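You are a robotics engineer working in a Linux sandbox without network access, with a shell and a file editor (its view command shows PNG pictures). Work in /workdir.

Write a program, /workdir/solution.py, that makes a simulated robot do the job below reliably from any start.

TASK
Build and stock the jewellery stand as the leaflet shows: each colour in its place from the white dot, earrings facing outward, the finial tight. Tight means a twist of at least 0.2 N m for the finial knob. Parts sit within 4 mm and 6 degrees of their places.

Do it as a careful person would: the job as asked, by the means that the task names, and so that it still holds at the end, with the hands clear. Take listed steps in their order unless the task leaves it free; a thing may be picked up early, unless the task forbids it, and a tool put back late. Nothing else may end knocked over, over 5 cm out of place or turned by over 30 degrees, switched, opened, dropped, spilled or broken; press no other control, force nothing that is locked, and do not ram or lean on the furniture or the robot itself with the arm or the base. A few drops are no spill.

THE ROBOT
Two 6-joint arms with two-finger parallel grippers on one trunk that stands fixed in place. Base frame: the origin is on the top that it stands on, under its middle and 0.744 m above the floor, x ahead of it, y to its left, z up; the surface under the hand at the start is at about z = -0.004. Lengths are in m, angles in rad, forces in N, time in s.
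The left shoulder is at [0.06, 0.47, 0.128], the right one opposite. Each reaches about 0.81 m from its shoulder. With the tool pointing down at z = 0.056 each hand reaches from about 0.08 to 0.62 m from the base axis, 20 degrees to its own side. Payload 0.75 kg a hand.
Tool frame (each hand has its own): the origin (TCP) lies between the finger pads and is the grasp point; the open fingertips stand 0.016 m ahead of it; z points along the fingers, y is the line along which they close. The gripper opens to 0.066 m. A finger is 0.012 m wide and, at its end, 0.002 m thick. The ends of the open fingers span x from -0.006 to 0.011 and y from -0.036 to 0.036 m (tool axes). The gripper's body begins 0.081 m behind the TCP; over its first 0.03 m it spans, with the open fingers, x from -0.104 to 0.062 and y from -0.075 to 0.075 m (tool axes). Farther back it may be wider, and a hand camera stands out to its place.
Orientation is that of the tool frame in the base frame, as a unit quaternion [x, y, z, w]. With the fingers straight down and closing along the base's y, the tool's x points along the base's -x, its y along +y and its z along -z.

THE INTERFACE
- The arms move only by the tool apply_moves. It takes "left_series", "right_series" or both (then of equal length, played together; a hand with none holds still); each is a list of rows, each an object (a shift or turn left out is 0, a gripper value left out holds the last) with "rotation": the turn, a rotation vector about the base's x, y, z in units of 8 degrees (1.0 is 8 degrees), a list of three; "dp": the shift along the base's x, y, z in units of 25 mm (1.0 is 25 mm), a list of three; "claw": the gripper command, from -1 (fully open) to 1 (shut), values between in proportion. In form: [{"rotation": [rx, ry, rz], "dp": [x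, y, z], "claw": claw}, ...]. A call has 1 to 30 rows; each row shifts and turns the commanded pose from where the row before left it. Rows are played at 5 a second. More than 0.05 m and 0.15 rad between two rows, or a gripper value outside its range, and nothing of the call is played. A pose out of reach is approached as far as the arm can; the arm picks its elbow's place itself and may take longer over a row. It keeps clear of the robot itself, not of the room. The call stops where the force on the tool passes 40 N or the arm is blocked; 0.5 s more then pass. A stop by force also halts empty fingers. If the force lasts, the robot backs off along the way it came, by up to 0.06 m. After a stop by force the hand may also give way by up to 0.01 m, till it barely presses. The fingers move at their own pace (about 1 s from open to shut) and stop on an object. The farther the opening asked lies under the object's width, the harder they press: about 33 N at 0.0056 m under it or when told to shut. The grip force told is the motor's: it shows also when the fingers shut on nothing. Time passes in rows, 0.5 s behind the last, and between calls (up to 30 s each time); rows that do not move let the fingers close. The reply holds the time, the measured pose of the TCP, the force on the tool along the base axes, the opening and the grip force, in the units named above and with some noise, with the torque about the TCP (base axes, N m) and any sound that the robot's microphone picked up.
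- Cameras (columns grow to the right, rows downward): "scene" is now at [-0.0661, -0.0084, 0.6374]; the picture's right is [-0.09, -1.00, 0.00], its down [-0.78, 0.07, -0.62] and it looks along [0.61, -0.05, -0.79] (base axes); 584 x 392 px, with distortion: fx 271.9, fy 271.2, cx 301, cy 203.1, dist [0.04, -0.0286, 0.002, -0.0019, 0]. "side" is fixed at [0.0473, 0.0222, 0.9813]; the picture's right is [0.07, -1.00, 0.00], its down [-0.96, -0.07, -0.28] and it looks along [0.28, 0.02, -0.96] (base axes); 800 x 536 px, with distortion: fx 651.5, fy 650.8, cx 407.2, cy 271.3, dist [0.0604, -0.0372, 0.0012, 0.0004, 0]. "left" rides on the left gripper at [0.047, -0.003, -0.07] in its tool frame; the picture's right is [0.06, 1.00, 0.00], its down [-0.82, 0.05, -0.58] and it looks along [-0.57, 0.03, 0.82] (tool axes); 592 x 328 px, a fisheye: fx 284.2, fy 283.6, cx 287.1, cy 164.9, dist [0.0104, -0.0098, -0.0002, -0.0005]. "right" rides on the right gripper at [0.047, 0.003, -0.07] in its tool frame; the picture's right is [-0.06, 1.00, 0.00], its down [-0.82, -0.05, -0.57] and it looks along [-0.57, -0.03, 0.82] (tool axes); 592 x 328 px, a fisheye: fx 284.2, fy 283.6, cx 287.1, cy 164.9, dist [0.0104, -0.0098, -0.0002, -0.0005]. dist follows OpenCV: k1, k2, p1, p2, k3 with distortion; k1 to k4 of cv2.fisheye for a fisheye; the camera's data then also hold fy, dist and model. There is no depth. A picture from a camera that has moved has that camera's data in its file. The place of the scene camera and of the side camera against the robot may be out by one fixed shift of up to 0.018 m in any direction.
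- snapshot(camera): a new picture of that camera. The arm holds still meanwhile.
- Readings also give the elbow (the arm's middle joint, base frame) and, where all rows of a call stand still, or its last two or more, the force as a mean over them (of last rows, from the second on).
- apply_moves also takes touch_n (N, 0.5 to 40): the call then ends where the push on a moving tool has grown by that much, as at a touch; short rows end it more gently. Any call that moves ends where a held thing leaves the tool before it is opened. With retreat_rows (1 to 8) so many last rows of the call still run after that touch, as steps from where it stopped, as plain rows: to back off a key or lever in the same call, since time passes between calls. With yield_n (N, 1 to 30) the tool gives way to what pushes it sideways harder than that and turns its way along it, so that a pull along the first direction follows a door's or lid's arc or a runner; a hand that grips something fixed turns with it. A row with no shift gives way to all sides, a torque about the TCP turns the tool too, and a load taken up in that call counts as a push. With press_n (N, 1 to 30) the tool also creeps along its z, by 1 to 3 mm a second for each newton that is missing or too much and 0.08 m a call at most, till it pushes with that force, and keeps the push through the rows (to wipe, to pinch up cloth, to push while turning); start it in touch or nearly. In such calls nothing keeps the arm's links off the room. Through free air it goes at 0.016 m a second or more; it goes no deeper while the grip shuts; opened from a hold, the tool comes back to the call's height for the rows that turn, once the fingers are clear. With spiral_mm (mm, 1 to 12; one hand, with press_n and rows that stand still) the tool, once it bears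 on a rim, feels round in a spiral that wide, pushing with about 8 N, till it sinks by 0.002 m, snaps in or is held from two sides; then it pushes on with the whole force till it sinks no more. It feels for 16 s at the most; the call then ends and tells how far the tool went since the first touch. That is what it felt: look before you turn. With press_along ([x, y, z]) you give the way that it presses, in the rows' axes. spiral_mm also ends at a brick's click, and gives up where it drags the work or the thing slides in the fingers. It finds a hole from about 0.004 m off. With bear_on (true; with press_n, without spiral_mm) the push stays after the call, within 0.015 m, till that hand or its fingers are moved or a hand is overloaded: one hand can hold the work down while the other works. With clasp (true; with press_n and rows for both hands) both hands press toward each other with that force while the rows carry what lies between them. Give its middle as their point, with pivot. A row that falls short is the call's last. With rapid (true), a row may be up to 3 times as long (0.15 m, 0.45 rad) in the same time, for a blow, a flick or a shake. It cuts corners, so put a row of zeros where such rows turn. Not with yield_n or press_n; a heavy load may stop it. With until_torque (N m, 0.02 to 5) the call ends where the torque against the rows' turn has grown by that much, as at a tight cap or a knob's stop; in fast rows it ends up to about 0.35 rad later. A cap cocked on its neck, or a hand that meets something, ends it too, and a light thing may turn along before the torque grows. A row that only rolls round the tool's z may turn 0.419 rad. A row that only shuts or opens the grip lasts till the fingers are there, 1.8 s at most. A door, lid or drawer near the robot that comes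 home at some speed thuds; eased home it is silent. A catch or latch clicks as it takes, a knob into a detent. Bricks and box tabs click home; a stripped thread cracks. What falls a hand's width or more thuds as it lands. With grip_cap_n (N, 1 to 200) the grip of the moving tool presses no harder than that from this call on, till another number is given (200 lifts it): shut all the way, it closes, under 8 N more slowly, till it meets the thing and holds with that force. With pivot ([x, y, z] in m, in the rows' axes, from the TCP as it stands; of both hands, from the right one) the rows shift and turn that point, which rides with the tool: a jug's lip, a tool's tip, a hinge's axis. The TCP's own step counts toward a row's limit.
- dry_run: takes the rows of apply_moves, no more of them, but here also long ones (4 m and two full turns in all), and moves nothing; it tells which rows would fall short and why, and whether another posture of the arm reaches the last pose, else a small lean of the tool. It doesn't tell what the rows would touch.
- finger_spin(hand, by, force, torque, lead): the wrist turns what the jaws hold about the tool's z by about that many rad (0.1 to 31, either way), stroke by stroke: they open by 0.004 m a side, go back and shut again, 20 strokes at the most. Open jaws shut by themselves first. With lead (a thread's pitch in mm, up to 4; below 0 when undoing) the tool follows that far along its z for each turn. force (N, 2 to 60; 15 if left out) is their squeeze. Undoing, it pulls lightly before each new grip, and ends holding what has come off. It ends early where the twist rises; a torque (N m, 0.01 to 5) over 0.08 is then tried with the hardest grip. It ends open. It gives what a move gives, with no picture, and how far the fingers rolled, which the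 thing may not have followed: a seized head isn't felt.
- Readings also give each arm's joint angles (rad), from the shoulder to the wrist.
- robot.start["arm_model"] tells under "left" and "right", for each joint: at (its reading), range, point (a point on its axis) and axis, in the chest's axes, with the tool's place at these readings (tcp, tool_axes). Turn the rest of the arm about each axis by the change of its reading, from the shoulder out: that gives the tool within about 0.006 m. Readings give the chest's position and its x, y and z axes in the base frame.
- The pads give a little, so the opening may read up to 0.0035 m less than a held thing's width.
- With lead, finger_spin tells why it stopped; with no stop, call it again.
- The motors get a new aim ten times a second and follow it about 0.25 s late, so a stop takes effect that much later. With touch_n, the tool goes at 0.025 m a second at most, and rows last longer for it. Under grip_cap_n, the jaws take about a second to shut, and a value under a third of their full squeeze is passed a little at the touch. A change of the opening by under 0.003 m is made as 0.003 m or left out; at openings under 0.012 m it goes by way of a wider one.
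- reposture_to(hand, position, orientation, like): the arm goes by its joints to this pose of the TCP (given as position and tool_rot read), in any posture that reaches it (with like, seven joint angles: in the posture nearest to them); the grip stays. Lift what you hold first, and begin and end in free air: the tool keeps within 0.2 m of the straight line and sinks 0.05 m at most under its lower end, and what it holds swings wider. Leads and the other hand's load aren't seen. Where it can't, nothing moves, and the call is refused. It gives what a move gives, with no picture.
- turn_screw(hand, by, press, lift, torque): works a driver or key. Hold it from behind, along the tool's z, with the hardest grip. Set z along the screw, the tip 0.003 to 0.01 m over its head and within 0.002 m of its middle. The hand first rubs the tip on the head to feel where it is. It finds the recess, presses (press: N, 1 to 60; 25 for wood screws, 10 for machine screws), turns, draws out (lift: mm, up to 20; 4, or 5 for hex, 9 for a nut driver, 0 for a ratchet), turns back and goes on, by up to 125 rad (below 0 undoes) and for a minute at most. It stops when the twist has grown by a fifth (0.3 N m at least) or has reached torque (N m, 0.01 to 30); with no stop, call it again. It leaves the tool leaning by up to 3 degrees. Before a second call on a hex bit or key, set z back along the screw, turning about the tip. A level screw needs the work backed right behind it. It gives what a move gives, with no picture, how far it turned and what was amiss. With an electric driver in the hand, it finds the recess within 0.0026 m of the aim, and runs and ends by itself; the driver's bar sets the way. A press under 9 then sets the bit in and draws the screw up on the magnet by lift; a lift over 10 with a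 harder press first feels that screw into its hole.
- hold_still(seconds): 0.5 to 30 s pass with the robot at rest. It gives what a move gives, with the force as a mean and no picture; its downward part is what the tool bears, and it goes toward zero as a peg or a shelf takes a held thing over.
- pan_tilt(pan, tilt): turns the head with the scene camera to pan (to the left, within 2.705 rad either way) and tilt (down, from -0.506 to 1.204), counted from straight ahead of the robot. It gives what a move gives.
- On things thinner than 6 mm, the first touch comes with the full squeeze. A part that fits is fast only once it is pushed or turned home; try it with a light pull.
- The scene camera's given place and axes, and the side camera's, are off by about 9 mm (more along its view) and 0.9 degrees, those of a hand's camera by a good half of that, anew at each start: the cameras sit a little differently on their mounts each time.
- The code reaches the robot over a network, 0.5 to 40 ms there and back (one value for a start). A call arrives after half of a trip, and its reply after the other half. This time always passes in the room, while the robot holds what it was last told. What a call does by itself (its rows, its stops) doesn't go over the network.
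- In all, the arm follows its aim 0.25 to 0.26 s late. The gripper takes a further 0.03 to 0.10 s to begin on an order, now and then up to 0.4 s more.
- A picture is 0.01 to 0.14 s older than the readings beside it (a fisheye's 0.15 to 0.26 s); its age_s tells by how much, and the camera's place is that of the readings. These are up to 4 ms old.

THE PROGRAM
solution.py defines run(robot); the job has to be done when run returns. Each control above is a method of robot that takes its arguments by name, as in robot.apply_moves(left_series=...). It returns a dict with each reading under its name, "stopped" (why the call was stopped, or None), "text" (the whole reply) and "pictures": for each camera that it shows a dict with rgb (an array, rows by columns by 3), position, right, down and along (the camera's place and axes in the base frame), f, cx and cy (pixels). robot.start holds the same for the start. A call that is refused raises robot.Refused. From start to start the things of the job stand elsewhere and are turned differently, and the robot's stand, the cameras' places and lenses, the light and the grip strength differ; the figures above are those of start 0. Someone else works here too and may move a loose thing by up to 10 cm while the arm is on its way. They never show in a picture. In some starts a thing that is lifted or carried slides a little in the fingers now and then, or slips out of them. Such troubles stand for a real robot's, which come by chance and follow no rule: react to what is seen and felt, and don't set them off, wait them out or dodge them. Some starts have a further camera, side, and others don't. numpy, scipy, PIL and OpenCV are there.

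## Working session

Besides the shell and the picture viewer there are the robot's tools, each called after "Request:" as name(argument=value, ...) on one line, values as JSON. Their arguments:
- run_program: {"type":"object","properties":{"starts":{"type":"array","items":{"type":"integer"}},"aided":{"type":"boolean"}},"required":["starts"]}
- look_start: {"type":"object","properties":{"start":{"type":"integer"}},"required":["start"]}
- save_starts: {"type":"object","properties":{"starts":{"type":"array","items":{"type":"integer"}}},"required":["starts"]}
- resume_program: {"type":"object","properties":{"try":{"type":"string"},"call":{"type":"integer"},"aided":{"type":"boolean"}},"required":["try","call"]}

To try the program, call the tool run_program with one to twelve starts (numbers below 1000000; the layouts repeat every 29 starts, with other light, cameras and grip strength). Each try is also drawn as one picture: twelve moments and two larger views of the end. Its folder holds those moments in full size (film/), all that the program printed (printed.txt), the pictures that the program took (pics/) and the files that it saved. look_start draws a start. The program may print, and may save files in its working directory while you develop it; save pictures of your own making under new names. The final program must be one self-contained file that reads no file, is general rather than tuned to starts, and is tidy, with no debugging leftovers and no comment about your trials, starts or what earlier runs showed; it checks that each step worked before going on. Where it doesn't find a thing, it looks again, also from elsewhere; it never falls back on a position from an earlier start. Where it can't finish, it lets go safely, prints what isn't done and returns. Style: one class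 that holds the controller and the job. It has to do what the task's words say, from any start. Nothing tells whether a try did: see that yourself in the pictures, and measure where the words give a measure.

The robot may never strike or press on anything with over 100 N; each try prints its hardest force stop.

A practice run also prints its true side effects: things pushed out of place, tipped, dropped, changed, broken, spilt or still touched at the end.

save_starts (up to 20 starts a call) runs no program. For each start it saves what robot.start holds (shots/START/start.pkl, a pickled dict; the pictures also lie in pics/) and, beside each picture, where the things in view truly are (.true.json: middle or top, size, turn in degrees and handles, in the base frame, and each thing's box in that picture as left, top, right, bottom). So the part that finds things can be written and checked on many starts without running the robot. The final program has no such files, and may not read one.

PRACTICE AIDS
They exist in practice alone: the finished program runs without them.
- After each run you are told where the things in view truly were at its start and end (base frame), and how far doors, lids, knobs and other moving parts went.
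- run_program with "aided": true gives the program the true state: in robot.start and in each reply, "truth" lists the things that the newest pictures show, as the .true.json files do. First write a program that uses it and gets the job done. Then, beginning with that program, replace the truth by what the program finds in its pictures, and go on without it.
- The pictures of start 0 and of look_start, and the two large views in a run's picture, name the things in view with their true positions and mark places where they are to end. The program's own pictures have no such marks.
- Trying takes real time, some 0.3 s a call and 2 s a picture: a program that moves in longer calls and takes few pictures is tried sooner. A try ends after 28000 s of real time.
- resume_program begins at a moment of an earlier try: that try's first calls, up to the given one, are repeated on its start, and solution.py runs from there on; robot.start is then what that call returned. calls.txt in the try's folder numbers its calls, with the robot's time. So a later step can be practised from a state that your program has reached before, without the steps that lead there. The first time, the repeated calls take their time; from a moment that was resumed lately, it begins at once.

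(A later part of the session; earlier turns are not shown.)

```bash
cd /workdir; sed -n 695,1070p dev/core.py
```

```text
    # What is known: the filter and what the cameras tell it.

    def clear(self):
        """Begins with no knowledge but that of the robot's own build."""
        self.state, self.covariance = np.zeros(0), np.zeros((0, 0))
        self.size = self.new_states([0.035])
        self.state[self.size] = 0.97
        self.table = Record(parent=None, index=self.new_states([0.008]))
        self.head = Record(parent=None, index=self.new_states([0.01] * 6 + [1 * DEG] * 3))
        self.arms = [self.new_arm(name) for name in ("left", "right")]
        self.things, self.active = [], None
        self.cells = np.array([cell for cell in table_grid(0.01) if 0.08 < norm(cell) < 0.78])
        self.suspicion, self.hints, self.decoys, self.lost = np.zeros(len(self.cells)), [], [], None
        self.new_thing("trunk", self.table, frame(), [0] * 6)
        self.new_thing("neck", self.table, turn(1, -11 * DEG), [0] * 6)
        for arm in self.arms:
            self.new_thing("pedestal", self.table, frame(arm.shoulder[:3, 3] * [1, 1, 0]), [0] * 6)

    def new_states(self, sigma):
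        index = len(self.state) + np.arange(len(sigma))
        self.state = np.pad(self.state, (0, len(sigma)))
        self.covariance = np.pad(self.covariance, (0, len(sigma)))
        self.covariance[index, index] = np.square(sigma)
        return index

    def new_arm(self, name):
        """An arm; its states are the joints' offsets, its own mount and its camera's mount."""
        model = self.robot.start["arm_model"][name]
        mirror = np.sign(model["axis"][0][2])
        sigma = np.repeat([1 * DEG, 2.2 * DEG, 4 * MM, 0.5 * DEG, 4 * MM, 8 * MM, 0.5 * DEG], [3, 3, 3, 3, 2, 1, 3])
        arm = Record(name=name, parent=None, index=self.new_states(sigma), held=None, unsure=1,
                     signs=np.array([mirror, 1, 1, mirror, 1, mirror]), q=None, mount=None,
                     shoulder=frame(np.add(model["point"][1], self.reading["chest position"])))
        self.read(arm)
        arm.command, arm.waits = arm.q - droop(arm.q), PARKED * arm.signs
        return arm

    def read(self, arm):
        """Takes over the newest readings; the tool's position refines the coarser joint angles."""
        q = np.array(self.reading[arm.name + "_joint angles"])[JOINTS] * arm.signs
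        tips = links(arm.shoulder, q + np.eye(7, 6, -1) * 1e-4)[-1][:, :3, 3]
        J = (tips[1:] - tips[0]) / 1e-4
        q += J @ np.linalg.solve(J.T @ J + 0.01 * np.eye(3), self.reading[arm.name + "_position"] - tips[0])
        if arm.q is not None:
            self.covariance[arm.index[:6], arm.index[:6]] += 0.001 ** 2 * abs(q - arm.q)
        arm.q, arm.opening, arm.squeeze = q, self.reading[arm.name + "_opening"], self.reading[arm.name + "_gripper_force"]
        arm.force = np.array(self.reading.get(arm.name + "_mean force", self.reading[arm.name + "_wrist_force"]))

    @property
    def scale(self):
        return self.state[self.size[0]]

    def links(self, arm, q, state=None):
        """Where an arm's links truly are at the joint readings q."""
        x = (self.state if state is None else state)[..., arm.index]
        return links(arm.shoulder @ motion(x[..., 6:12]), q + x[..., :6])

    def joints(self, arm, pose):
        """The joint readings at which the tool truly has a pose."""
        x = self.state[arm.index]
        return joints(inverse(arm.shoulder @ motion(x[6:12])) @ pose) - x[:6]

    def pose(self, thing, state=None):
        """Where a thing, the table or an arm's tool truly is."""
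        x = (self.state if state is None else state)[..., thing.index]
        if thing is self.table:
            return frame(x * UP)
        if thing.parent is None:
            return self.links(thing, thing.q, state)[-1]
        return self.pose(thing.parent, state) @ thing.pivot @ motion(x) @ thing.offset

    def eye(self, view, state=None):
        """Where the camera of a view truly was."""
        x = (self.state if state is None else state)[..., view.owner.index]
        if view.owner is self.head:
            return frame(x[..., :3]) @ view.mount @ motion(x[..., 3:])
        return self.links(view.owner, view.q, state)[-1] @ view.mount @ motion(x[..., 12:18])

    def attach(self, thing, parent, pose, sigma, pivot=None):
        """From now on the thing rides on parent; it is at pose, give or take sigma (mm, degrees) about pivot."""
        pivot = frame(pose[:3, 3]) if pivot is None else pivot
        thing.parent, thing.pivot, thing.offset = parent, inverse(self.pose(parent)) @ pivot, inverse(pivot) @ pose
        self.state[thing.index] = self.covariance[thing.index] = self.covariance[:, thing.index] = 0
        self.doubt(thing, sigma)

    def doubt(self, thing, sigma):
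        self.covariance[thing.index, thing.index] += (np.array(sigma) * np.repeat([MM, DEG], 3)) ** 2

    def new_thing(self, kind, parent, pose, sigma):
        thing = Record(kind=kind, form=RESTS[kind][0][0], index=self.new_states([0] * 6), colour=None,
                       evidence=0, seat=None, fitted=None, fallen=False)
        self.attach(thing, parent, pose, sigma)
        self.things.append(thing)
        return thing

    def discard(self, thing):
        self.things = [t for t in self.things if t is not thing]

    def snap(self, arm=None):
        """A new view from an arm's camera, or else from the head's."""
        name = arm.name if arm else "scene"
        picture = self.robot.snapshot(camera=name)["pictures"][name]
        view = make_view(picture)
        view.owner, view.mount, view.time = arm or self.head, camera_pose(picture), self.reading["time"]
        if arm:
            view.q, view.mount = arm.q, inverse(links(arm.shoulder, arm.q)[-1]) @ view.mount
            if arm.mount is None and not self.measure_fingers(view):
                return view
            arm.mount = view.mount @ motion(self.state[arm.index[12:18]])
            finger = FINGER_HULL + [0, arm.opening / 2, 0]
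            view.free[grown(silhouette(view, carry(inverse(arm.mount), [finger, finger * [1, -1, 1]])), 3)] = 0
        view.grain = grain(view)
        return view

    def measure_fingers(self, view):
        """The fingers in a hand camera's picture tell how the camera sits on its mount."""
        arm, edges = view.owner, []
        for side in (-1, 1):
            points = (FINGER_EDGE + [0, arm.opening / 2 / MM, 0]) * [1, side, 1]
            edges += [line(a, b, 1.5, -side) for a, b in zip(points, points[1:])]
        form = shape(9, 1, boxes=[(1, 1, -200, -199)], marks=edges)
        fingers = Record(kind="fingers", form=form, index=self.new_states([0] * 6))
        self.attach(fingers, arm, self.pose(arm), [0.25] * 6)
        view.grain, merits = grain(view), {}
        for depth in np.arange(-4, 5) * 0.005:
            self.state[arm.index[14]] = depth
            found = self.match(view, fingers)
            merits[depth] = found.share - 0.03 * found.surprise
        self.state[arm.index[14]] = max(merits, key=merits.get)
        return self.measure(view, fingers, 0.65)

    def match(self, view, thing):
        """Fits a thing to a view, within what the filter holds possible."""
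        index, link = [self.size, view.owner.index], thing
        while link:
            index, link = index + [link.index], link.parent
        index = np.unique(np.concatenate(index))
        states = np.tile(self.state, (len(index) + 1, 1))
        states[1 + np.arange(len(index)), index] += 1e-5
        M = inverse(self.eye(view, states)) @ self.pose(thing, states)
        if thing.kind != "fingers":
            M[:, :3, 3] /= states[:, self.size]
        J = twist(inverse(M[0]) @ M[1:]) / 1e-5
        cross = self.covariance[:, index] @ J
        spread = J.T @ cross[index] + np.diag(np.repeat([0.1 * MM, 0.1 * DEG], 3) ** 2)
        found = fit(view, thing.form, M[0], spread, () if thing.kind == "whole" else self.screens(view, thing), self.rng)
        found.cross, found.spread = cross, spread
        found.share *= (found.surprise < 5) / (1 - 0.7 * found.glare)
        return found

    def glimpse(self, view, thing, moved):
        """Fits a thing to a view as if it might have moved by about that much, and lets the filter learn nothing."""
        before = self.covariance.copy()
        self.doubt(thing, moved)
        found, self.covariance = self.match(view, thing), before
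        return found

    def measure(self, view, thing, least=0.45, moved=None):
        """Lets the filter learn from a thing in a view, if enough of its edges are there. Tells whether they are,
        or gives None if it is out of view.

        With moved, it also tries whether the thing, or what it stands on, has moved by about that much."""
        found = self.match(view, thing)
        if moved is not None:
            before = self.covariance.copy()
            self.doubt(self.root(thing), moved)
            other = self.match(view, thing)
            if other.share > max(found.share, least, 0.42) + 0.06:
                found = other
            else:
                self.covariance = before
        if found.share > least:
            self.state += found.cross @ np.linalg.solve(found.spread, found.twist)
            gain = np.linalg.solve(np.eye(6) + found.information @ found.spread, found.information)
            self.covariance -= found.cross @ (gain + gain.T) @ found.cross.T / 2
        return bool(found.share > least) if found.length else None

    def root(self, thing):
        """The thing that stands on the table, or is held, and carries this one."""
        return self.root(thing.parent) if thing.parent and thing.parent.parent else thing

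    def as_seen(self, view, thing):
        """A thing's pose in a camera's axes, as if it had its nominal size."""
        M = inverse(self.eye(view)) @ self.pose(thing)
        M[:3, 3] /= self.scale
        return M

    def sized(self, pose):
        return frame(pose[..., :3, 3] * self.scale, pose[..., :3, :3])

    def screens(self, view, thing):
        """The things that may hide this one: their solids and their poses as seen."""
        things = [thing] + [t for t in self.things if t is not thing]
        M = np.array([self.as_seen(view, t) for t in things])
        sizes = np.array([(t.form.radius, t.form.height / 2) for t in things])
        middles = M[:, :3, 3] + M[:, :3, 2] * sizes[:, 1:]
        widths = np.arcsin(np.minimum(norm(sizes) / norm(middles), 1))
        near = unit(middles) @ unit(middles[0]) > np.cos(widths + widths[0])
        return [(t.form.solids, A) for t, A, n in zip(things, M, near) if n and t is not thing]

    # Moving the arms.

    def balls(self, arm, q, gap):
        """Centres and radii of balls that cover an arm, and what it holds, at joint readings q."""
        _, upper, fore, _, _, tool = self.links(arm, q)
        finger = FINGER_BALLS + [0, gap / 2, 0, 0]
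        hand = np.vstack([finger, finger * [1, -1, 1, 1], HAND_BALLS])
        if arm.held:
            edges = arm.held.form.edges
            points = carry(self.grip(arm), edges[::1 + len(edges) // 30, :3] * self.scale)
            hand = np.vstack([hand, np.c_[points, np.zeros(len(points))]])
        along = np.outer([0.05, 0.11, 0.17, 0.23, 0.29], UP)
        centres = [carry(tool, hand[:, :3]), carry(fore, along), carry(upper, along[2:])]
        return np.concatenate(centres, -2), np.r_[hand[:, 3], [0.06] * 8]

    def room(self, arm, q, gap, ignore=(), floor=0.03, enough=0.04):
        """The free distance round an arm for each row of joint readings, up to enough.

        Furniture may stand beyond the farthest part, so the room ends there."""
        centres, radii = self.balls(arm, q, gap)
        poses = [self.pose(thing) for thing in self.things]
        far = max([0.65] + [M[0, 3] + 0.09 for thing, M in zip(self.things, poses) if thing.kind in GRASPS])
        free = centres[..., 2] - radii - self.pose(self.table)[2, 3]
        free = np.minimum(free - np.where(free > 0, floor, 0.03), far - centres[..., 0] - radii).clip(None, enough)
        for thing, M in zip(self.things, poses):
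            if thing is not arm.held and all(thing is not t for t in ignore):
                form = thing.form
                near = norm(centres - M[:3, 3] - M[:3, 2] * form.height / 2) - radii < \
                    np.hypot(form.radius, form.height / 2) + enough
                near[..., -3:] &= thing.kind != "pedestal"
                points = carry(inverse(M), centres[near]) / self.scale
                gaps = distance(form.solids, points) * self.scale - np.broadcast_to(radii, near.shape)[near]
                free[near] = np.minimum(free[near], gaps)
        others, sizes = self.balls(self.other(arm), self.other(arm).waits, WIDEST)
        gaps = cdist(centres.reshape(-1, 3), [HEAD, *others[sizes > 0.012]]) - [0.2, *sizes[sizes > 0.012]]
        return np.minimum(free, gaps.min(1).reshape(free.shape) - radii).min(-1)

    def other(self, arm):
        return self.arms[arm is self.arms[0]]

    def grip(self, arm):
        """The pose of the held thing in the tool's axes."""
        return inverse(self.pose(arm)) @ self.pose(arm.held)

    def play(self, arm, commands, gap=None, **options):
        """Commands a list of joint angles, a row each. Tells whether the call ran to its end."""
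        poses = links(arm.shoulder, np.vstack([arm.command, *commands]))[-1]
        shifts, turns = np.diff(poses[:, :3, 3], axis=0), twist(poses[1:] @ inverse(poses[:-1]))[:, 3:]
        rows = []
        for shift, rotation in zip(shifts.round(8), turns.round(8)):
            n = int(max(norm(shift) / 0.049, norm(rotation) / 0.148)) + 1
            rows += [{"dp": list(shift / n / 0.025), "rotation": list(rotation / n / (8 * DEG))} for _ in range(n)]
        if gap is not None:
            rows[0]["claw"] = float(np.clip(1 - 2 * gap / WIDEST, -1, 1))
        for first in range(0, len(rows), 30):
            self.take(self.robot.apply_moves(**{arm.name + "_series": rows[first:first + 30]}, **options))
            if self.reading["stopped"] or "out of reach" in self.reading["text"]:
                arm.command, arm.unsure = arm.q - droop(arm.q), 1
                self.check_hold(arm)
                return False
        arm.command = np.array(commands[-1])
        return True

    def take(self, reading):
        self.reading = reading
        for arm in self.arms:
            self.read(arm)

    def follow(self, arm, path, gap=None, free=True, **options):
        """Moves through a list of joint readings, allowing for the joints' droop and friction."""
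        commands, last, lag = [], arm.q, 0
        for q in path:
            lag, last = np.clip(lag + (q - last) / 0.0015, -1, 1), q
            commands.append(q - droop(q) + lag * FRICTION_LAG)
        arrived = self.play(arm, commands + commands[-1:] * 3, gap, **options)
        if arrived and free and arm.force[2] < 8:
            arm.command += arm.unsure * (arm.q - path[-1])
            arm.unsure = max(0.3, arm.unsure * 0.7)
        return arrived

    def straight(self, arm, start, goal, step):
        """Joint readings along a straight way of the tool between two poses."""
        move = twist(inverse(start) @ goal)
        count = int(max(norm(move[:3]), 0.15 * norm(move[3:])) / step) + 1
        return self.joints(arm, start @ motion(np.outer(np.arange(1, count + 1) / count, move)))

    def slide(self, arm, goal, step=0.01, **options):
        """Moves the tool straight to a pose."""
        path = self.straight(arm, self.pose(arm), goal, step)
        if slack(path).min() < -0.1:
            raise RuntimeError("the " + arm.name + " arm cannot reach")
        return self.follow(arm, path, **options)

    def spaced(self, arm, stops, step=0.04):
        """Joint angles along straight runs between stops, about step apart at the tool."""
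        path = []
        for a, b in zip(stops, stops[1:]):
            poses = links(arm.shoulder, np.linspace(a, b, 7))[-1]
            moves = 6 * twist(inverse(poses[:-1]) @ poses[1:])
            count = max(norm(moves[:, :3]).max(), 0.29 * norm(moves[:, 3:]).max(), 0.2 * abs(b - a).max()) / step
            path += list(np.linspace(a, b, int(count) + 2)[1:])

    def travel(self, arm, goal, gap=None):
        """Goes through free air to the joint readings goal."""
        if self.active not in (None, arm):
            self.park()
        gap = None if arm.held else gap
        self.active, widest = arm, max(arm.opening, gap or 0)
        ends = np.array([arm.q, goal])
        tips, rooms = self.links(arm, ends)[-1][:, :3, 3], self.room(arm, ends, widest)

        def is_free(a, b):
            run = self.spaced(arm, [a, b], 0.025)
            away = norm(self.links(arm, run)[-1][:, None, :3, 3] - tips)
            return (self.room(arm, run, widest) > np.minimum(0.035, (rooms - 0.004 + 0.15 * away).min(1))).all()

        bends = ends
        for attempt in range(1, 400):
            if is_free(*bends):
                break
            detour = ends + self.rng.normal(size=(2, 6)) * 0.3 * (attempt > 6)
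            detour[:, 1] -= 0.1 * (attempt % 7)
            bends = [new if is_free(end, new) else old for end, old, new in zip(ends, bends, detour.clip(LOWER, UPPER))]
        else:
            raise RuntimeError("no free way for the " + arm.name + " arm")
        bends = [bend for bend, end in zip(bends, ends) if (bend != end).any()]
        *path, before, _ = arm.q, *self.spaced(arm, [arm.q, *bends, goal])
        if not self.follow(arm, path[1:] + [goal + (before - goal) * rest for rest in (1, 0.4, 0.1, 0)], gap):
            raise RuntimeError("the " + arm.name + " arm was stopped on its way")

    def park(self):
        """One arm works at a time, while the other waits."""
        if self.active:
            self.travel(self.active, self.active.waits)
        self.active = None

    def viewpoints(self, arm, point, distances):
        """Joint readings, clear of everything, from which a hand's camera sees a point beyond the fingers."""
        sight = arm.mount[:3, 3] + np.outer(distances, [-np.sin(0.33), 0, np.cos(0.33)])
        poses = frame(point) @ approaches(np.arange(-60, 61, 10))[:, :, None] @ frame(-sight)
        q = self.joints(arm, poses.reshape(-1, 4, 4))
        q = q[slack(q) > 0.1]
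        return q[self.room(arm, q, WIDEST) > 0.036]

    def look_at(self, point, distance, whim=0.0, side=(0, 0, 0), slant=0.65, arms=None):
        """Takes a hand's camera to a slanting view of a point, from the given side if it can.

        With whim it picks the place more freely."""
        options = []
        for arm in arms or self.arms:
            q = self.viewpoints(arm, point, distance * np.array([1, 1.2, 1.5]))
            rays = (self.links(arm, q)[-1] @ arm.mount)[:, :3, 3] - point
            cost = 4 * abs(np.arccos(unit(rays)[:, 2]) - slant) + 3 * norm(rays) / distance + 0.3 * norm(q - arm.q)
            cost += 0.1 / slack(q) + whim * self.rng.random(len(q)) + 3 * self.hidden(point + 0.12 * rays, rays)
            cost += 3 * bool(arm.held) - 5 * unit(rays * [1, 1, 0]) @ side
            options += [(c, arm, joints) for c, joints in zip(cost, q)]
        if not options:
            raise RuntimeError("no view of the place at %.2f, %.2f" % tuple(point[:2]))
        _, arm, q = min(options, key=lambda option: option[0])
        self.travel(arm, q, WIDEST)
        return self.snap(arm)

    def hidden(self, points, rays):
        """Which of the rays from these points are blocked by some thing."""
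        result = np.zeros(len(rays), bool)
        for thing in self.things:
            M = inverse(self.pose(thing)) / self.scale
            result |= blocked(thing.form.solids, carry(M, points), rays @ M[:3, :3].T)
        return result

    # Finding the parts.

    def every(self, kind):
        return [thing for thing in self.things if thing.kind == kind]
```

```bash
cd /workdir; sed -n 1070,1440p dev/core.py
```

```text
    def the(self, kind):
        return max(self.every(kind), key=lambda thing: thing.evidence)

    def loose(self, kinds):
        return [thing for thing in self.things if thing.kind in kinds and thing.parent is self.table]

    def assembly(self, thing):
        """The things that move together with this one."""
        return [t for t in self.things if self.root(t) is self.root(thing)]

    def middle(self, thing):
        return carry(self.pose(thing), [UP * thing.form.height / 2 * self.scale])[0]

    def colours(self, view, M, points):
        """The tints at those points of a shape at M that the fingers leave free."""
        pixels = project(view, carry(M, points))
        return tint(sample(view.colour, pixels))[sample(view.free, pixels) == 255]

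    def candidates(self, view, kind):
        """The places at which a view seems to show a kind of thing on the table.

        A lying post counts less, as a standing one's shadow can look like it."""
        table = self.as_seen(view, self.table)
        eye = inverse(table)[:3, 3]
        for form, rest, period in RESTS[kind]:
            for pose, spread in islice(sweep(view, form, table, rest, period, NEAR if kind in SMALL else 2), 12):
                found = fit(view, form, table @ pose, spread, (), self.rng)
                if kind in ("base", "tier"):
                    pose = pose @ motion(found.twist)
                    pose = pose @ spin(view, form, table @ pose)
                    found = fit(view, form, table @ pose, spread / 9, (), self.rng)
                pose = pose @ motion(found.twist)
                M, ray = table @ pose, eye - pose[:3, 3]
                if found.share < 0.38 or found.length < 0.75 * trace(view, M, visible(form, M))[2].sum() \
                        or kind in SMALL and unit(ray)[2] > 0.96:
                    continue
                found.mask = body = silhouette(view, [carry(M, corners(solid)) for solid in form.solids])
                found.foot = silhouette(view, [carry(M, corners(solid)) for solid in form.solids if solid[3] < 0.025])
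                found.kind, found.form, found.colour = kind, form, None
                if kind == "ring":
                    body = body & ~silhouette(view, [carry(M, RING_HOLE)])
                    found.colour = ring_colour(self.colours(view, M, RING_RIM), tint(view.colour[body > 0]))
                oversize = (rest - pose)[2, 3] / ray[2]
                found.pose = frame(ray * oversize) @ pose
                looks = plainness(view, body) - abs(oversize) if kind == "leaflet" else 0.5 + 0.5 * standing_out(view, body)
                quality = found.share * looks
                letdowns = sum(k == kind and norm(place - found.pose[:3, 3]) < 0.04 for k, place in self.decoys)
                found.evidence = (quality - 0.2) * np.sqrt(found.mask.sum()) * 0.7 ** letdowns
                found.evidence *= 0.5 if kind == "post" and lean(rest) > 1 else 1
                found.faint = quality < 0.34 and kind in SMALL
                if quality > 0.23 and norm(found.pose[:3, 3]) < (0.9 if kind == "leaflet" else 0.8):
                    yield found

    def recurs(self, view, found):
        """A faint find draws more looks, and counts once three views have shown it at the same place."""
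        place = found.pose[:3, 3]
        self.hints.append(Record(kind=found.kind, place=place, time=view.time))
        count = len({hint.time for hint in self.hints if hint.kind == found.kind and norm(hint.place - place) < 0.006})
        self.suspicion[norm(self.cells - place).argmin()] = 0.04 * (count < 3)
        return count > 2

    def discover(self, view, kinds):
        """Searches a view for loose things of some kinds, and takes note of them. Gives those that it shows."""
        others = [t for t in self.things if t.kind not in kinds or t.parent is not self.table]
        taken = silhouette(view, [carry(self.as_seen(view, t), corners(s)) for t in others for s in t.form.solids])
        shown = []
        for found in sorted((f for kind in kinds for f in self.candidates(view, kind)), key=lambda f: -f.evidence):
            if taken[found.foot > 0].mean() < 0.4 and sum(t.kind == found.kind for t in shown) < kinds[found.kind] \
                    and (not found.faint or self.recurs(view, found)):
                taken |= found.mask
                shown.append(self.note(view, found))
        view.taken = taken
        return shown

    def note(self, view, found):
        """Enters a find, unless the thing there is better known already."""
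        pose = self.pose(self.table) @ self.sized(found.pose)
        middle = carry(pose, [UP * found.form.height / 2])[0]
        if found.kind in SMALL:
            same = [thing for thing in self.loose(SMALL)
                    if norm((self.middle(thing) - middle)[:2]) < (0.03 if thing.kind == found.kind == "cone" else 0.022)]
        else:
            same = self.loose([found.kind])
        for double in same[1:]:
            self.discard(double)
        thing = same[0] if same else self.new_thing(found.kind, self.table, pose, [0] * 6)
        if found.evidence > thing.evidence:
            twins = pose @ turn(2, np.arange(found.form.folds) * 2 * np.pi / found.form.folds)
            thing.kind, thing.form, thing.colour, thing.evidence = found.kind, found.form, found.colour, found.evidence
            aside = 3 if view.fisheye else 15
            if lean(pose) < 0.1:
                yaw = heading(twins[(twins[:, :, 0] @ self.pose(thing)[:, 0]).argmax(), :, 0])
                self.attach(thing, self.table, frame(pose[:3, 3]) @ turn(2, yaw), [aside, aside, 0.1, 0.1, 0.1, 3])
            else:
                self.attach(thing, self.table, pose, [aside, aside, 0.5, 1, 1, 4])
        if thing.kind != "leaflet":
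            self.measure(view, thing)
        return thing

    def gaze(self, pan, tilt):
        self.park()
        self.take(self.robot.pan_tilt(pan=pan, tilt=tilt))
        return self.snap()

    def overview(self, kinds):
        """Finds large things with the head's camera, and the spots where small ones may be."""
        for pan, tilt in ((0, 0.92), (0.4, 0.8), (-0.4, 0.8), (0.6, 1.15), (-0.6, 1.15)):
            view = self.gaze(pan, tilt)
            for thing in self.loose(kinds):
                thing.evidence = 0
            shown = [thing.kind for thing in self.discover(view, {kind: 1 for kind in kinds})]
            if pan == 0:
                hues = tint(view.colour) * [1, 1, 2]
                spots = norm(cv2.GaussianBlur(hues, (0, 0), 2) - cv2.GaussianBlur(hues, (0, 0), 6))
                spots[grown(view.taken, 5)] = 0.015
                self.suspicion = sample(spots, project(view, carry(self.as_seen(view, self.table), self.cells + UP * 0.01)))
                self.suspicion = np.clip(self.suspicion, 0.005, 0.05) / (1 + (norm(self.cells - [0.3, 0, 0]) / 0.4) ** 4)
            kinds = [kind for kind in kinds if kind not in shown]
            if not kinds:
                return
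        if set(kinds) - {"block", "leaflet"}:
            raise RuntimeError("not found: " + ", ".join(kinds))

    def survey(self, point, whim):
        """Looks for small things round a point from close by. Gives those that are seen."""
        cells = carry(self.pose(self.table), (self.cells + UP * 0.01) * self.scale)
        self.suspicion[norm((cells - point)[:, :2]) < 0.03] *= 0.2
        view = self.look_at(point, 0.19, whim)
        rays = self.eye(view)[:3, 3] - cells
        inside = sample(cv2.erode(view.free, np.ones((35, 35))), project(view, carry(inverse(self.eye(view)), cells)))
        self.suspicion[(inside > 0) & (norm(rays) < NEAR - 0.04) & (unit(rays)[:, 2] < 0.94)] *= 0.2
        return self.discover(view, SMALL)

    def strange(self, view):
        """Takes faint edges, and those of known things, out of a view."""
        for thing in self.loose(("base", "rack", "block")):
            self.measure(view, thing, 0.5)
        known, view.table = np.zeros_like(view.free), self.as_seen(view, self.table)
        for thing in self.things:
            M = self.as_seen(view, thing)
            edges = visible(thing.form, M)
            dashes = project(view, carry(M, edges[:, None, :3] + edges[:, None, 3:6] * [[-3 * MM], [3 * MM]]))
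            cv2.polylines(known, dashes.round().astype(np.int32), False, 1, 4)
            if thing.kind not in ("base", "rack", "block", "tier"):
                known |= silhouette(view, [carry(M, corners(solid)) for solid in thing.form.solids])
        view.grain *= (norm(view.grain) * (known == 0) / 1.4)[..., None]
        return view

    def rummage(self, part, point, reach):
        """Looks round a point from three sides for a part that may lie anyhow, then round the likeliest find."""
        form, near = SHAPES[part.kind], norm((self.cells - point / self.scale)[:, :2])
        self.suspicion[near < 0.07] *= 0.2
        levels = np.arange(np.clip(point[2] - 0.01, 0.01, 0.12), 0.17, 0.01)
        places = (self.cells[near < reach, None] + np.outer(levels, UP)).reshape(-1, 3)
        places = places[np.minimum(self.clearance(places, self.things), places[:, 2]) < 0.035]
        for distance, start in ((0.28, 60), (0.17 + form.height / 2, 0)):
            sides = turn(2, (start + np.arange(3) * 120) * DEG)[:, :3, 0]
            views = [self.strange(self.look_at(point, distance, 1, side)) for side in sides]
            pose = tumble(views, form, places, self.rng)
            places = carry(pose, [form.edges[:, :3].mean(0)])
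            point = carry(self.pose(self.table), places * self.scale)[0]
        self.note_fallen(part, pose, views)

    def note_fallen(self, part, pose, views):
        """Enters a part that lies anyhow, with its axes as nearly upright as its shape allows, if two views show it."""
        form = SHAPES[part.kind]
        if part.kind in ("card", "ring", "sign") and pose[2, 2] < 0:
            pose = pose @ flips(form)[2]
        if part.kind == "tier":
            pose = pose @ spin(views[0], form, views[0].table @ pose)
        elif form.folds > 2 and lean(pose) > 0.3:
            pose = pose @ turn(2, heading(pose[2]))
        thing = self.new_thing(part.kind, self.table, self.pose(self.table) @ self.sized(pose), [0.7] * 3 + [1.5] * 3)
        thing.colour, thing.evidence, thing.fallen = part.colour, np.inf, True
        if [self.measure(view, thing, 0.48) for view in views].count(True) < 2:
            self.things.pop()

    def clearance(self, points, things):
        """How far points, given in the table's axes at nominal size, are from the nearest of some things."""
        points = carry(self.pose(self.table), points * self.scale)
        return np.min([distance(t.form.solids, carry(inverse(self.pose(t)), points) / self.scale) for t in things], 0)

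    def search(self, parts):
        """Looks where a thing was lost, and at the likeliest spots, until there is one for each of these parts."""
        names = [part.name for part in parts]
        for attempt in range(30 if parts[0].kind in SMALL and self.setbacks < 4 else 6):
            missing = [part for part in parts if len(self.spares(part)) < names.count(part.name)]
            if not missing:
                return
            kind, spot = missing[0].kind, self.cells[self.suspicion.argmax()] * self.scale + UP * 0.01
            with suppress(RuntimeError):
                if self.lost is None or kind in SMALL and attempt % 3:
                    self.survey(spot, whim=0.5 + 0.1 * attempt)
                elif attempt == (6 if kind in SMALL else 1):
                    self.overview([kind] if kind in LARGE else [])
                    self.suspect(self.lost)
                elif attempt:
                    self.rummage(missing[0], spot, self.rng.uniform(0.09, 0.18))
                else:
                    self.rummage(missing[0], self.lost, 0.17 if self.lost[2] < 0.08 else 0.09)

    def calibrate(self, arm):
        """Learns an arm's errors by looking at the base in very different postures."""
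        base, weights, views = self.the("base"), np.array([2, 1.5, 1.5, 1, 1, 0.6]), []
        for roll in (0.8, -0.8, 1.6, -1.6):
            self.snap(arm)
            if arm.mount is not None:
                break
            self.travel(arm, (PARKED + [0.4, 0.3, 0, 0, -0.3, roll]) * arm.signs, WIDEST)
        else:
            raise RuntimeError("the " + arm.name + " camera does not show the fingers")
        q = self.viewpoints(arm, self.middle(base), [0.24, 0.3, 0.36])
        q = q[abs(q[:, 5]) < 2.3]
        stops = [q[norm((q - np.median(q, 0)) * weights).argmin()]]
        while len(stops) < 8:
            stops.append(q[norm((q[:, None] - stops) * weights).min(1).argmax()])
        while stops:
            self.travel(arm, stops.pop(0), WIDEST)
            view = self.snap(arm)
            if self.measure(view, base, 0.55):
                views.append(view)
            stops.sort(key=lambda stop: norm((stop - arm.q) * weights))
        if len(views) < 5:
            raise RuntimeError("the base is not where it was seen")
        self.find_dot(views)

    def find_dot(self, views):
        """Turns the base's axes so that the white dot lies where the leaflet has it."""
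        base, turns = self.the("base"), turn(2, np.arange(6) * 60 * DEG)
        tints = [np.vstack([self.colours(view, self.as_seen(view, base) @ M, DOT) for view in views]) for M in turns]
        base.offset = base.offset @ turns[np.argmin([np.median(t @ [1, 1, -1]) if len(t) else 9 for t in tints])]

    def whole(self, view, thing):
        """A stand-in for a thing together with all that it carries, made of the edges that a view can show."""
        M = inverse(self.as_seen(view, thing))
        edges = [placed(M @ A, visible(t.form, A, self.screens(view, t)))
                 for t in self.assembly(thing) for A in [self.as_seen(view, t)]]
        form = Record(solids=np.zeros((0, 5)), edges=np.vstack(edges), flanks=np.zeros((0, 8)), crease=1)
        return Record(**{**vars(thing), "kind": "whole", "form": form})

    def sight(self, view, thing, least=0.5, moved=NUDGE, play=0.4):
        """Measures all that moves together with a thing: as a whole, which may have moved, and then part by part.

        Tells whether it is there. The large parts may have turned on each other by about play degrees."""
        members = sorted(self.assembly(thing), key=lambda member: -member.form.radius)
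        if len(members) < 2:
            return self.measure(view, thing, least, moved) if members else None
        root = self.root(thing)
        for member in members:
            self.doubt(member, np.array([0.3, 0.3, 0, 0, 0, play]) * (member.kind in LARGE))
        for sigma in (moved, (1, 1, 0, 0, 0, moved[5])):
            whole = self.whole(view, root)
            found = self.glimpse(view, whole, sigma)
            if found.share > max(self.match(view, whole).share, 0.3) + 0.05:
                self.state[root.index] += found.cross[root.index] @ np.linalg.solve(found.spread, found.twist)
                self.doubt(root, [1, 1, 0, 0, 0, 1])
        for member in members:
            self.measure(view, member, 0.5)
        found = self.match(view, self.whole(view, root))
        return bool(found.share > least - 0.05) if found.length else None

    def relocate(self, thing):
        """Searches the head's picture, round where a thing was, for it together with all that it carries."""
        view = self.gaze(float(self.pose(thing)[1, 3]), 0.92)
        spread = np.diag(np.array([12, 12, 2, 1, 1, 10]) * np.repeat([MM, DEG], 3)) ** 2
        for steps in (np.arange(-3, 4) * 0.03, [0]):
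            M, whole = self.as_seen(view, thing), self.whole(view, thing).form
            starts = [frame((x, y, 0)) @ turn(2, yaw) for x in steps for y in steps for yaw in (-0.15, 0.15)]
            start, found = max(((start, fit(view, whole, M @ start, spread, (), self.rng)) for start in starts),
                               key=lambda result: result[1].share)
            move = motion(twist(start @ motion(found.twist)) * [1, 1, 0, 0, 0, 1])
            self.attach(thing, self.table, self.pose(thing) @ self.sized(move), [4, 4, 0.1, 0.1, 0.1, 3])

    def confirm(self, thing):
        """Looks at a large thing from close by, and finds it again if it has been moved."""
        for attempt in range(6):
            view = self.look_at(self.middle(thing), 0.26, whim=attempt)
            if self.sight(view, thing, 0.55 - 0.02 * attempt, (8, 8, 0, 0, 0, 12), play=2):
                return
            if len(self.assembly(thing)) > 1:
                self.relocate(thing)
                continue
            thing.evidence = 0
            self.decoys.append((thing.kind, self.pose(thing)[:3, 3] / self.scale))
            if attempt % 2 or not self.discover(view, {thing.kind: 1}):
                self.overview([thing.kind])
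        raise RuntimeError("the " + thing.kind + " cannot be made out")

    def spares(self, part):
        """The things that can serve as this part, the surest first."""
        things = [t for t in self.every(part.kind) if t.colour == part.colour and not t.fitted]
        return sorted(things, key=lambda thing: -thing.evidence)

    def is_there(self, thing):
        """Looks at a thing from close by, and tells whether it is still where it was."""
        standing = not thing.seat and not thing.fallen
        if standing and thing.kind in LARGE:
            with suppress(RuntimeError):
                self.confirm(thing)
                return True
            return False
        self.doubt(thing, PLAY[thing.kind])
        for whim in (0, 2, 4):
            if standing:
                if any(seen is thing for seen in self.survey(self.middle(thing), whim)):
                    return True
            elif self.measure(self.look_at(self.middle(thing), 0.19, whim), thing):
                return True
            elif thing.seat and not whim:
                self.confirm(self.root(thing))
        return False

    def suspect(self, point):
        self.suspicion += 0.05 / (1 + (norm((self.cells - point / self.scale)[:, :2]) / 0.1) ** 3)

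    def forget(self, thing):
        """Gives a thing up, and notes where it would land if it fell straight down."""
        fall = np.linspace(self.middle(thing), self.middle(thing) * [1, 1, 0], 40)
        self.discard(thing)
        self.lost = fall[(np.minimum(self.clearance(fall / self.scale, self.things), fall[:, 2]) < 0.015).argmax()]
        self.suspect(self.lost)

    def read_rack(self):
        """Finds the cards in the rack, their colours, and the side that their earrings hang on."""
        rack, flip, cards = self.the("rack"), turn(2, np.pi), []
        self.confirm(rack)
        for slot in RACK_SLOTS:
            cards.append(self.new_thing("card", rack, self.pose(rack) @ self.sized(slot), [0.7, 0.7, 0.3, 2, 2, 1]))
            cards[-1].seat = Record(parent=rack, place=slot, depth=0.015)
        heads, votes = [[] for _ in cards], np.zeros(len(cards))
        front = self.pose(rack)[:3, 1] * -np.sign(self.pose(rack)[0, 1])
        for attempt in range(10):
            view = self.look_at(self.middle(cards[abs(votes).argmin()]) / 2 + self.middle(rack) / 2, 0.24, attempt, front)
            self.measure(view, rack)
            for k, card in enumerate(cards):
                if self.measure(view, card):
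                    M = self.as_seen(view, card)
                    vote, head = earrings(view, M) - earrings(view, M @ flip), self.colours(view, M, CARD_HEAD)
                    if vote and len(head):
                        heads[k].append(np.median(head, 0))
                        votes[k] += vote
            if abs(votes).min() > 0.7:
                break
        else:
            raise RuntimeError("the cards cannot be made out")
        misfit = norm(np.array([np.median(head, 0) for head in heads])[:, None] - tint(list(CARD_COLOURS.values())))
        for card, vote, index in zip(cards, votes, linear_sum_assignment(misfit ** 2)[1]):
            card.colour, card.offset = list(CARD_COLOURS)[index], card.offset if vote > 0 else card.offset @ flip
        rack.form = shape(5, 2, boxes=[RACK_BOX])

    def prepare(self):
        self.clear()
        for arm in self.arms:
            self.follow(arm, self.spaced(arm, [arm.q, arm.q - [0, 0.25, 0, 0, 0, 0], PARKED * arm.signs]), WIDEST)
        self.overview(list(LARGE))
        for arm in self.arms:
            self.calibrate(arm)
        self.overview([kind for kind in LARGE if kind != "base"])
        small = [part for part in PARTS if part.kind in SMALL]
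        self.search(small)
        for thing in self.loose(SMALL):
            if thing.evidence < 7 and not self.is_there(thing):
                self.discard(thing)
        self.search(small)
        for thing in self.loose(("post", "tier", "sign")):
            self.is_there(thing)
        self.read_rack()

    # Choosing how to hold a part.
```

```bash
cd /workdir; sed -n 1440,1740p dev/core.py
```

```text
    def seat(self, part):
        return Record(parent=self.the(part.parent), place=part.place, depth=part.depth)

    def place(self, seat):
        return self.pose(seat.parent) @ self.sized(seat.place)

    def gap(self, grasp):
        """The opening with which the fingers go round a part."""
        return grasp.width * self.scale + CLEAR * (0.6 if grasp.edgewise else 1)

    def rise(self, thing, seat):
        """How far the hand must go up to have the part, or else the open fingers, clear."""
        return max(seat.depth if seat else 0, thing.form.height - GRASPS[thing.kind][0].height) + 0.02

    def holds(self, thing, grasp):
        """The tool poses of a grasp in the part's axes, for each of the part's twin poses."""
        return (self.sized(grasp.pads) @ frame(-PAD)).reshape(thing.form.folds, -1, 4, 4)

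    def effort(self, arm, thing, grasp, tools, rise):
        """How awkward it is to come down to each of these tool poses; infinite where it cannot be done."""
        q = np.array([self.joints(arm, raised(tools, up)) for up in (0, rise / 2, rise)])
        spare, cost, slant = slack(q).min(0), np.full(tools.shape[:-2], np.inf), abs(tools[..., 2, 1])
        able = (spare > 0.01) & (abs(q[2] - q[0]).max(-1) < 0.9) & (slant < 0.75) & (tools[..., 2, 2] < 0.2)
        held, arm.held = arm.held, None
        room = self.room(arm, q[:, able], self.gap(grasp), [thing], floor=-0.007).min(0)
        tilt, arm.held = np.arccos(-tools[able][:, 2, 2].clip(-1, 1)), held
        cramp = np.interp(room / MM, [-1, 4, 6, 12, 40], [20, 3, 2, 1, 0.3], left=np.inf)
        cost[able] = 0.08 / spare[able] + cramp + 2 * tilt ** 2 + 12 * slant[able]
        return cost

    def efforts(self, thing, pose, seat):
        """The efforts for a part at a pose: by arm, by twin pose, and by hold through all its grasps."""
        costs, rise = [], self.rise(thing, seat)
        for grasp in GRASPS[thing.kind]:
            holds = self.holds(thing, grasp)
            blind = holds[..., 2, 0] * BLIND_TILT.get(thing.kind, 0) > 0.05
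            extra = 1.5 * blind + ((np.inf if seat else 8) if grasp.edgewise else 0)
            costs.append([self.effort(arm, thing, grasp, pose @ holds, rise) + extra for arm in self.arms])
        return np.concatenate(costs, 2)

    def spots(self, thing, rest):
        """Seats on free spots of the table, for a part that is to rest there in a given way."""
        spots = self.rng.permutation(self.cells[norm((self.cells - [0.32, 0, 0]) * [1, 0.55, 1]) < 0.22])[::5]
        free = self.clearance(spots, [t for t in self.things if t is not thing]) - extent(thing.form, rest)
        return [Record(parent=self.table, place=frame(spots[k]) @ turn(2, 2.4 * n) @ rest, depth=0)
                for n, k in enumerate(np.argsort(-np.minimum(free, 0.04), kind="stable")[:24]) if free[k] > 0.005]

    def halts(self, thing):
        """Free seats, and spots on the table, where a part can be set down and taken anew."""
        seats = [self.seat(part) for part in PARTS if part.kind == thing.kind in ("card", "cone")]
        if thing.kind == "card":
            seats += [Record(parent=self.the("rack"), place=slot, depth=0.015) for slot in RACK_SLOTS]
            seats += [Record(parent=s.parent, place=s.place @ turn(2, np.pi), depth=s.depth) for s in seats]
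        taken = np.array([self.pose(t)[:3, 3] for t in self.things if t is not thing])
        seats = [seat for seat in seats if norm(taken - self.place(seat)[:3, 3]).min() > 0.01]
        for _, rest, _ in RESTS[thing.kind]:
            if thing.kind != "card" and (lean(rest) < 0.1 or lean(self.pose(thing)) > 0.3):
                seats += self.spots(thing, rest)
        return seats

    def leg(self, start, end):
        """The effort of a move for each way to take the part, given the efforts at its two ends."""
        return start + end.min(1, keepdims=True)

    def plan(self, thing, seat):
        """The arm, grasp and hold with which to take a part, and where to: its seat, or a halt on the way there.

        After setbacks it chooses more freely."""
        here, there = self.efforts(thing, self.pose(thing), thing.seat), self.efforts(thing, self.place(seat), seat)
        ways = [(grasp, holds) for grasp in GRASPS[thing.kind] for holds in self.holds(thing, grasp).swapaxes(0, 1)]
        there[..., [grasp.edgewise for grasp, _ in ways]] = 0
        here += max(self.setbacks - 1, 0) * self.rng.random(here.shape)
        options = [(self.leg(here, there), seat)]
        for halt in self.halts(thing) if options[0][0].min() > 6 else ():
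            between = self.efforts(thing, self.place(halt), halt)
            shaky = thing.kind in ("cone", "post") and not halt.depth and lean(halt.place) < 1
            options.append((self.leg(here, between) + self.leg(between, there).min() + 5 * shaky, halt))
        costs, target = min(options, key=lambda option: option[0].min())
        if costs.min() == np.inf:
            raise RuntimeError("neither hand can bring it there")
        side, twin, index = np.unravel_index(costs.argmin(), costs.shape)
        grasp, holds = ways[index]
        return self.arms[side], grasp, holds[twin], target

    def pair(self):
        """The next part and the thing for it. Like things are shared out by effort, and the hardest goes first."""
        parts = [part for part in self.to_do if part.name == self.to_do[0].name]
        self.search(parts)
        things = self.spares(parts[0])[:len(parts)]
        if not things:
            raise RuntimeError("it cannot be found")
        if len(parts) == 1:
            return parts[0], things[0]
        here = [self.efforts(thing, self.pose(thing), thing.seat) for thing in things]
        there = [self.efforts(things[0], self.place(seat), seat) for seat in map(self.seat, parts)]
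        costs = np.array([[min(self.leg(a, b).min(), 20 + min(b.min(), 9)) for b in there] for a in here])
        row, column = max(zip(*linear_sum_assignment(costs)), key=lambda cell: costs[cell])
        return parts[column], things[row]

    # Taking a part.

    def fingers(self, arm, gap):
        self.play(arm, [arm.command], gap)

    def grips(self, arm, grasp):
        return grasp.width / 3 < arm.opening < grasp.width * self.scale + 0.003 and arm.squeeze > 0.6

    def pinch(self, arm, width):
        """Sets the fingertips lightly down beside a flat card, and shuts them bit by bit until they just hold it."""
        for _ in range(3):
            if arm.force[2] < 5:
                self.slide(arm, self.pose(arm) @ frame(UP * 0.002), 0.003, free=False)
        for lift in (0, 0.3, 0.5):
            if arm.force[2] > 2.5:
                self.slide(arm, frame(UP * lift * MM) @ self.pose(arm), free=False)
        for spare in np.arange(0.8, -2, -0.2):
            if arm.squeeze < 1.7:
                self.fingers(arm, width + 0.005)
                self.fingers(arm, width + spare * MM)

    def clamp(self, arm, thing, grasp, hold):
        """Shuts the fingers on a part. Where they meet the hooks on a card, they take it nearer to its top."""
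        self.fingers(arm, 0)
        if thing.kind == "card" and arm.opening > grasp.width + 0.0005:
            self.fingers(arm, self.gap(grasp))
            self.settle(arm, self.pose(thing) @ frame(UP * 0.002) @ hold, 0.7 * MM)
            self.fingers(arm, 0)

    def settle(self, arm, goal, height=1.3 * MM):
        """Brings the tool, or the foot of what it holds, to a pose as exactly as the arm allows."""
        foot = (self.grip(arm) if arm.held else frame())[:, 3]
        for attempt in range(10):
            if not self.slide(arm, goal, 0.005) or arm.force[2] > 13:
                raise RuntimeError("the " + arm.name + " hand was stopped")
            miss = (self.pose(arm) - goal) @ foot / (1 + 0.1 * attempt)
            if norm(miss[:2]) < 0.7 * MM and abs(miss[2]) < height:
                return

    @contextmanager
    def above(self, arm, top, gap=None):
        """Brings the tool to a pose over the work, and afterwards straight up to that level again."""
        self.travel(arm, self.joints(arm, top), gap)
        try:
            yield
        finally:
            self.slide(arm, frame(UP * (top - self.pose(arm))[2, 3]) @ self.pose(arm), 0.005, free=False)

    def approach(self, arm, thing, hold, heights):
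        """Lowers the open fingers round a thing, looking at it on the way."""
        for height in heights:
            self.doubt(thing, [0.3, 0.3, 0.1, 0, 0, 0])
            if self.measure(self.snap(arm), thing, 0.27, NUDGE) is False:
                raise RuntimeError("it is not where it was seen")
            self.settle(arm, raised(self.pose(thing) @ hold, height), 1.3 * MM + height / 4)

    def pick(self, arm, thing, grasp, hold):
        rise = self.rise(thing, thing.seat)
        with self.above(arm, raised(self.pose(thing) @ hold, rise), self.gap(grasp)):
            self.approach(arm, thing, hold, (rise / 2, 0))
            self.measure(self.snap(arm), thing)
            if grasp.edgewise:
                self.pinch(arm, grasp.width * self.scale)
            else:
                self.clamp(arm, thing, grasp, hold)
            if not self.grips(arm, grasp):
                self.fingers(arm, max(arm.opening + CLEAR, self.gap(grasp)))
                raise RuntimeError("the fingers missed it")
            pad, wanted = self.pose(arm) @ frame(PAD), hold @ frame(PAD)
            astray = twist(inverse(pad) @ self.pose(thing) @ wanted) * [1, 0, 1, 0, 1, grasp.round]
            self.attach(thing, arm, pad @ motion(astray) @ inverse(wanted), [0.5, 0.3, 0.5, 0.6, 1, 0.6], pad)
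            arm.held, giver = thing, self.other(arm)
            thing.grasp, thing.over, thing.seat = grasp, thing.seat, None
            if giver.held is thing:
                giver.held = None
                self.fingers(giver, WIDEST)
                self.slide(giver, self.pose(giver) @ frame(-UP * 0.04))
                giver.waits = giver.q
        self.check_hold(arm)

    def pushes(self, thing):
        """Tracks on which the fingertips can push a thing, each with the room that it then gains."""
        table, others = self.pose(self.table)[:3, 3], [t for t in self.things if t is not thing]
        points = carry(self.pose(thing), thing.form.edges[:, :3] * self.scale)
        middle = points.mean(0)
        for axes in turn(2, np.arange(24) * 15 * DEG)[:, :3, :3]:
            along, aside, up = ((points - middle) @ axes).T
            moved = points + np.outer([0, 0.01, 0.025, 0.04], axes[:, 0])[:, None]
            free = np.minimum(self.clearance((moved - table) / self.scale, others), 0.03)
            for level in {0, up[np.argmin(along + abs(aside))]} if free.min() > free[0].min() - 0.002 else ():
                level = max(level + 0.002, table[2] + 0.006 - middle[2])
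                track = np.array([(-0.012, 0, 0.04), (-0.012, 0, 0), (0.01, 0, 0), (0.035, 0, 0)])
                yield middle + (track + [along.min(), 0, level]) @ axes.T, free[1:].mean() - 0.2 * level

    def nudge(self, thing):
        """Pushes a thing that the fingers cannot get round a little way aside."""
        turns, options = approaches((-30, -15, 0, 15, 30), range(0, 360, 30)).reshape(-1, 4, 4), []
        for track, gain in self.pushes(thing):
            tools = frame(track[:, None] + UP * abs(turns[:, 2, :1]) * 0.003) @ turns @ frame(-PAD)
            for arm in self.arms:
                q = self.joints(arm, tools)
                able = (slack(q).min(0) > 0.05) & (abs(q[-1] - q[0]).max(-1) < 0.9)
                rooms = self.room(arm, q[:, able], 0, [thing], floor=-0.007, enough=0.007).min(0)
                options += [(gain + room + 0.002 * self.rng.random(), arm, poses)
                            for room, poses in zip(rooms, tools[:, able].swapaxes(0, 1)) if room > 0]
        if not options:
            raise RuntimeError("neither hand can get at it")
        _, arm, (top, start, _, end) = max(options, key=lambda option: option[0])
        with self.above(arm, top, 0):
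            self.settle(arm, start)
            self.slide(arm, end, 0.003, free=False)
        self.attach(thing, self.table, end @ inverse(start) @ self.pose(thing), NUDGE)
        self.forget(thing)

    def check_hold(self, arm):
        """A part that slips from the fingers right over a seat is first looked for in that seat."""
        thing = arm.held
        if thing and not self.grips(arm, thing.grasp):
            arm.held = None
            if thing.over and norm((self.pose(thing) - self.place(thing.over))[:2, 3]) < 0.008:
                self.lodge(thing, thing.over)
            else:
                self.forget(thing)
            raise RuntimeError("it slipped from the fingers")

    def lodge(self, thing, seat):
        """Notes that a part sits in a seat."""
        self.attach(thing, seat.parent, self.place(seat), PLAY[thing.kind])
        self.doubt(thing, [1.5 * (not seat.depth)] * 2 + [0] * 4)
        thing.seat, thing.fallen = seat if seat.depth else None, thing.fallen and not seat.depth

    def meeting(self, giver, seat):
        """Joint readings with which to hold out a card, and the hold by which the other hand can then take it on."""
        card, taker, grasp, costs = giver.held, self.other(giver), GRASPS["card"][0], []
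        holds, giver.waits = self.holds(card, grasp)[0], PARKED * giver.signs
        onward = np.min([self.effort(taker, card, grasp, self.place(s) @ holds, self.rise(card, s)) + 3 * (s is not seat)
                         for s in [seat] + self.halts(card)], 0)
        q = self.joints(giver, frame(MEETING) @ approaches((40, 55, 70))[:, :, None] @ turn(2, np.arange(12) * 30 * DEG))
        q = q[slack(q) > 0.15]
        for posture in q:
            giver.waits, tools = posture, self.links(giver, posture)[-1] @ self.grip(giver) @ holds
            costs.append(self.effort(taker, card, grasp, tools, 0.03) + 0.1 / slack(posture))
        giver.waits = giver.q
        costs = np.array(costs) + onward + 6 * holds[:, 2, 0] ** 2 + 1.5 * (holds[:, 2, 0] > 0.05)
        if costs.min() == np.inf:
            raise RuntimeError("the hands cannot meet")
        return q[costs.min(1).argmin()], holds[costs.min(0).argmin()]

    def in_hand(self, view, arm, least, moved):
        """Measures a held part, which may have slid in the fingers; a long one may have slid far lengthwise."""
        lengthwise = abs(self.grip(arm)[:3, 2]) * 40 * arm.held.form.height
        return self.measure(view, arm.held, least, moved + np.r_[lengthwise, 0, 0, 0])

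    def examine(self, giver):
        """Shows a part to the other hand's camera, to see how it sits in the fingers and where any earrings hang."""
        thing, twins = giver.held, flips(giver.held.form)
        giver.waits, votes = (OFFERING if thing.kind == "card" else SHOWING) * giver.signs, np.zeros(len(twins))
        self.travel(giver, giver.waits)
        self.check_hold(giver)
        for side in np.outer((0, -2, 2), self.pose(thing)[:3, 1]):
            if side.any():
                view = self.look_at(self.middle(thing), 0.14 + thing.form.height / 2, 1, side, 1.3, [self.other(giver)])
            else:
                view = self.snap(giver)
            if self.in_hand(view, giver, 0.5, (4, 0.2, 4, 3, 14, 1)):
                votes += [earrings(view, M) for M in self.as_seen(view, thing) @ twins]
            self.doubt(thing, [2, 2, 2, 1.5, 1.5, 1.5])
        if thing.kind == "card" and thing.fallen:
            if not votes.any():
                raise RuntimeError("its face cannot be made out")
            thing.offset = thing.offset @ twins[votes.argmax()]

    def hand_over(self, giver, seat):
        """Examines a held part. Unless a card is held by its faces at the top, the other hand takes it so.

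        Gives the arm that then holds it."""
        thing = giver.held
        try:
            self.examine(giver)
            astray = norm(carry(self.grip(giver), CARD_HEAD).mean(0) - PAD) > 0.025
            if thing.kind == "card" and (thing.grasp.edgewise or astray):
                giver.waits, hold = self.meeting(giver, seat)
                self.travel(giver, giver.waits)
                self.pick(self.other(giver), thing, GRASPS["card"][0], hold)
            thing.fallen = False
        finally:
            self.park()
            giver.waits, self.active = PARKED * giver.signs, giver
        return thing.parent

    # Fitting a part.

    def height(self, thing, seat):
        return (self.pose(thing) - self.place(seat))[2, 3]

    def sink(self, arm, seat, level, leads):
        """Lowers the held part to a level over its seat. The command leads it by a few mm, so it never presses hard.

        Where the hand stalls and feels no force, it is the joints' friction that holds it."""
        thing, start, stalls, sticks = arm.held, self.pose(arm), 0, 0
        mark = self.height(thing, seat)
```

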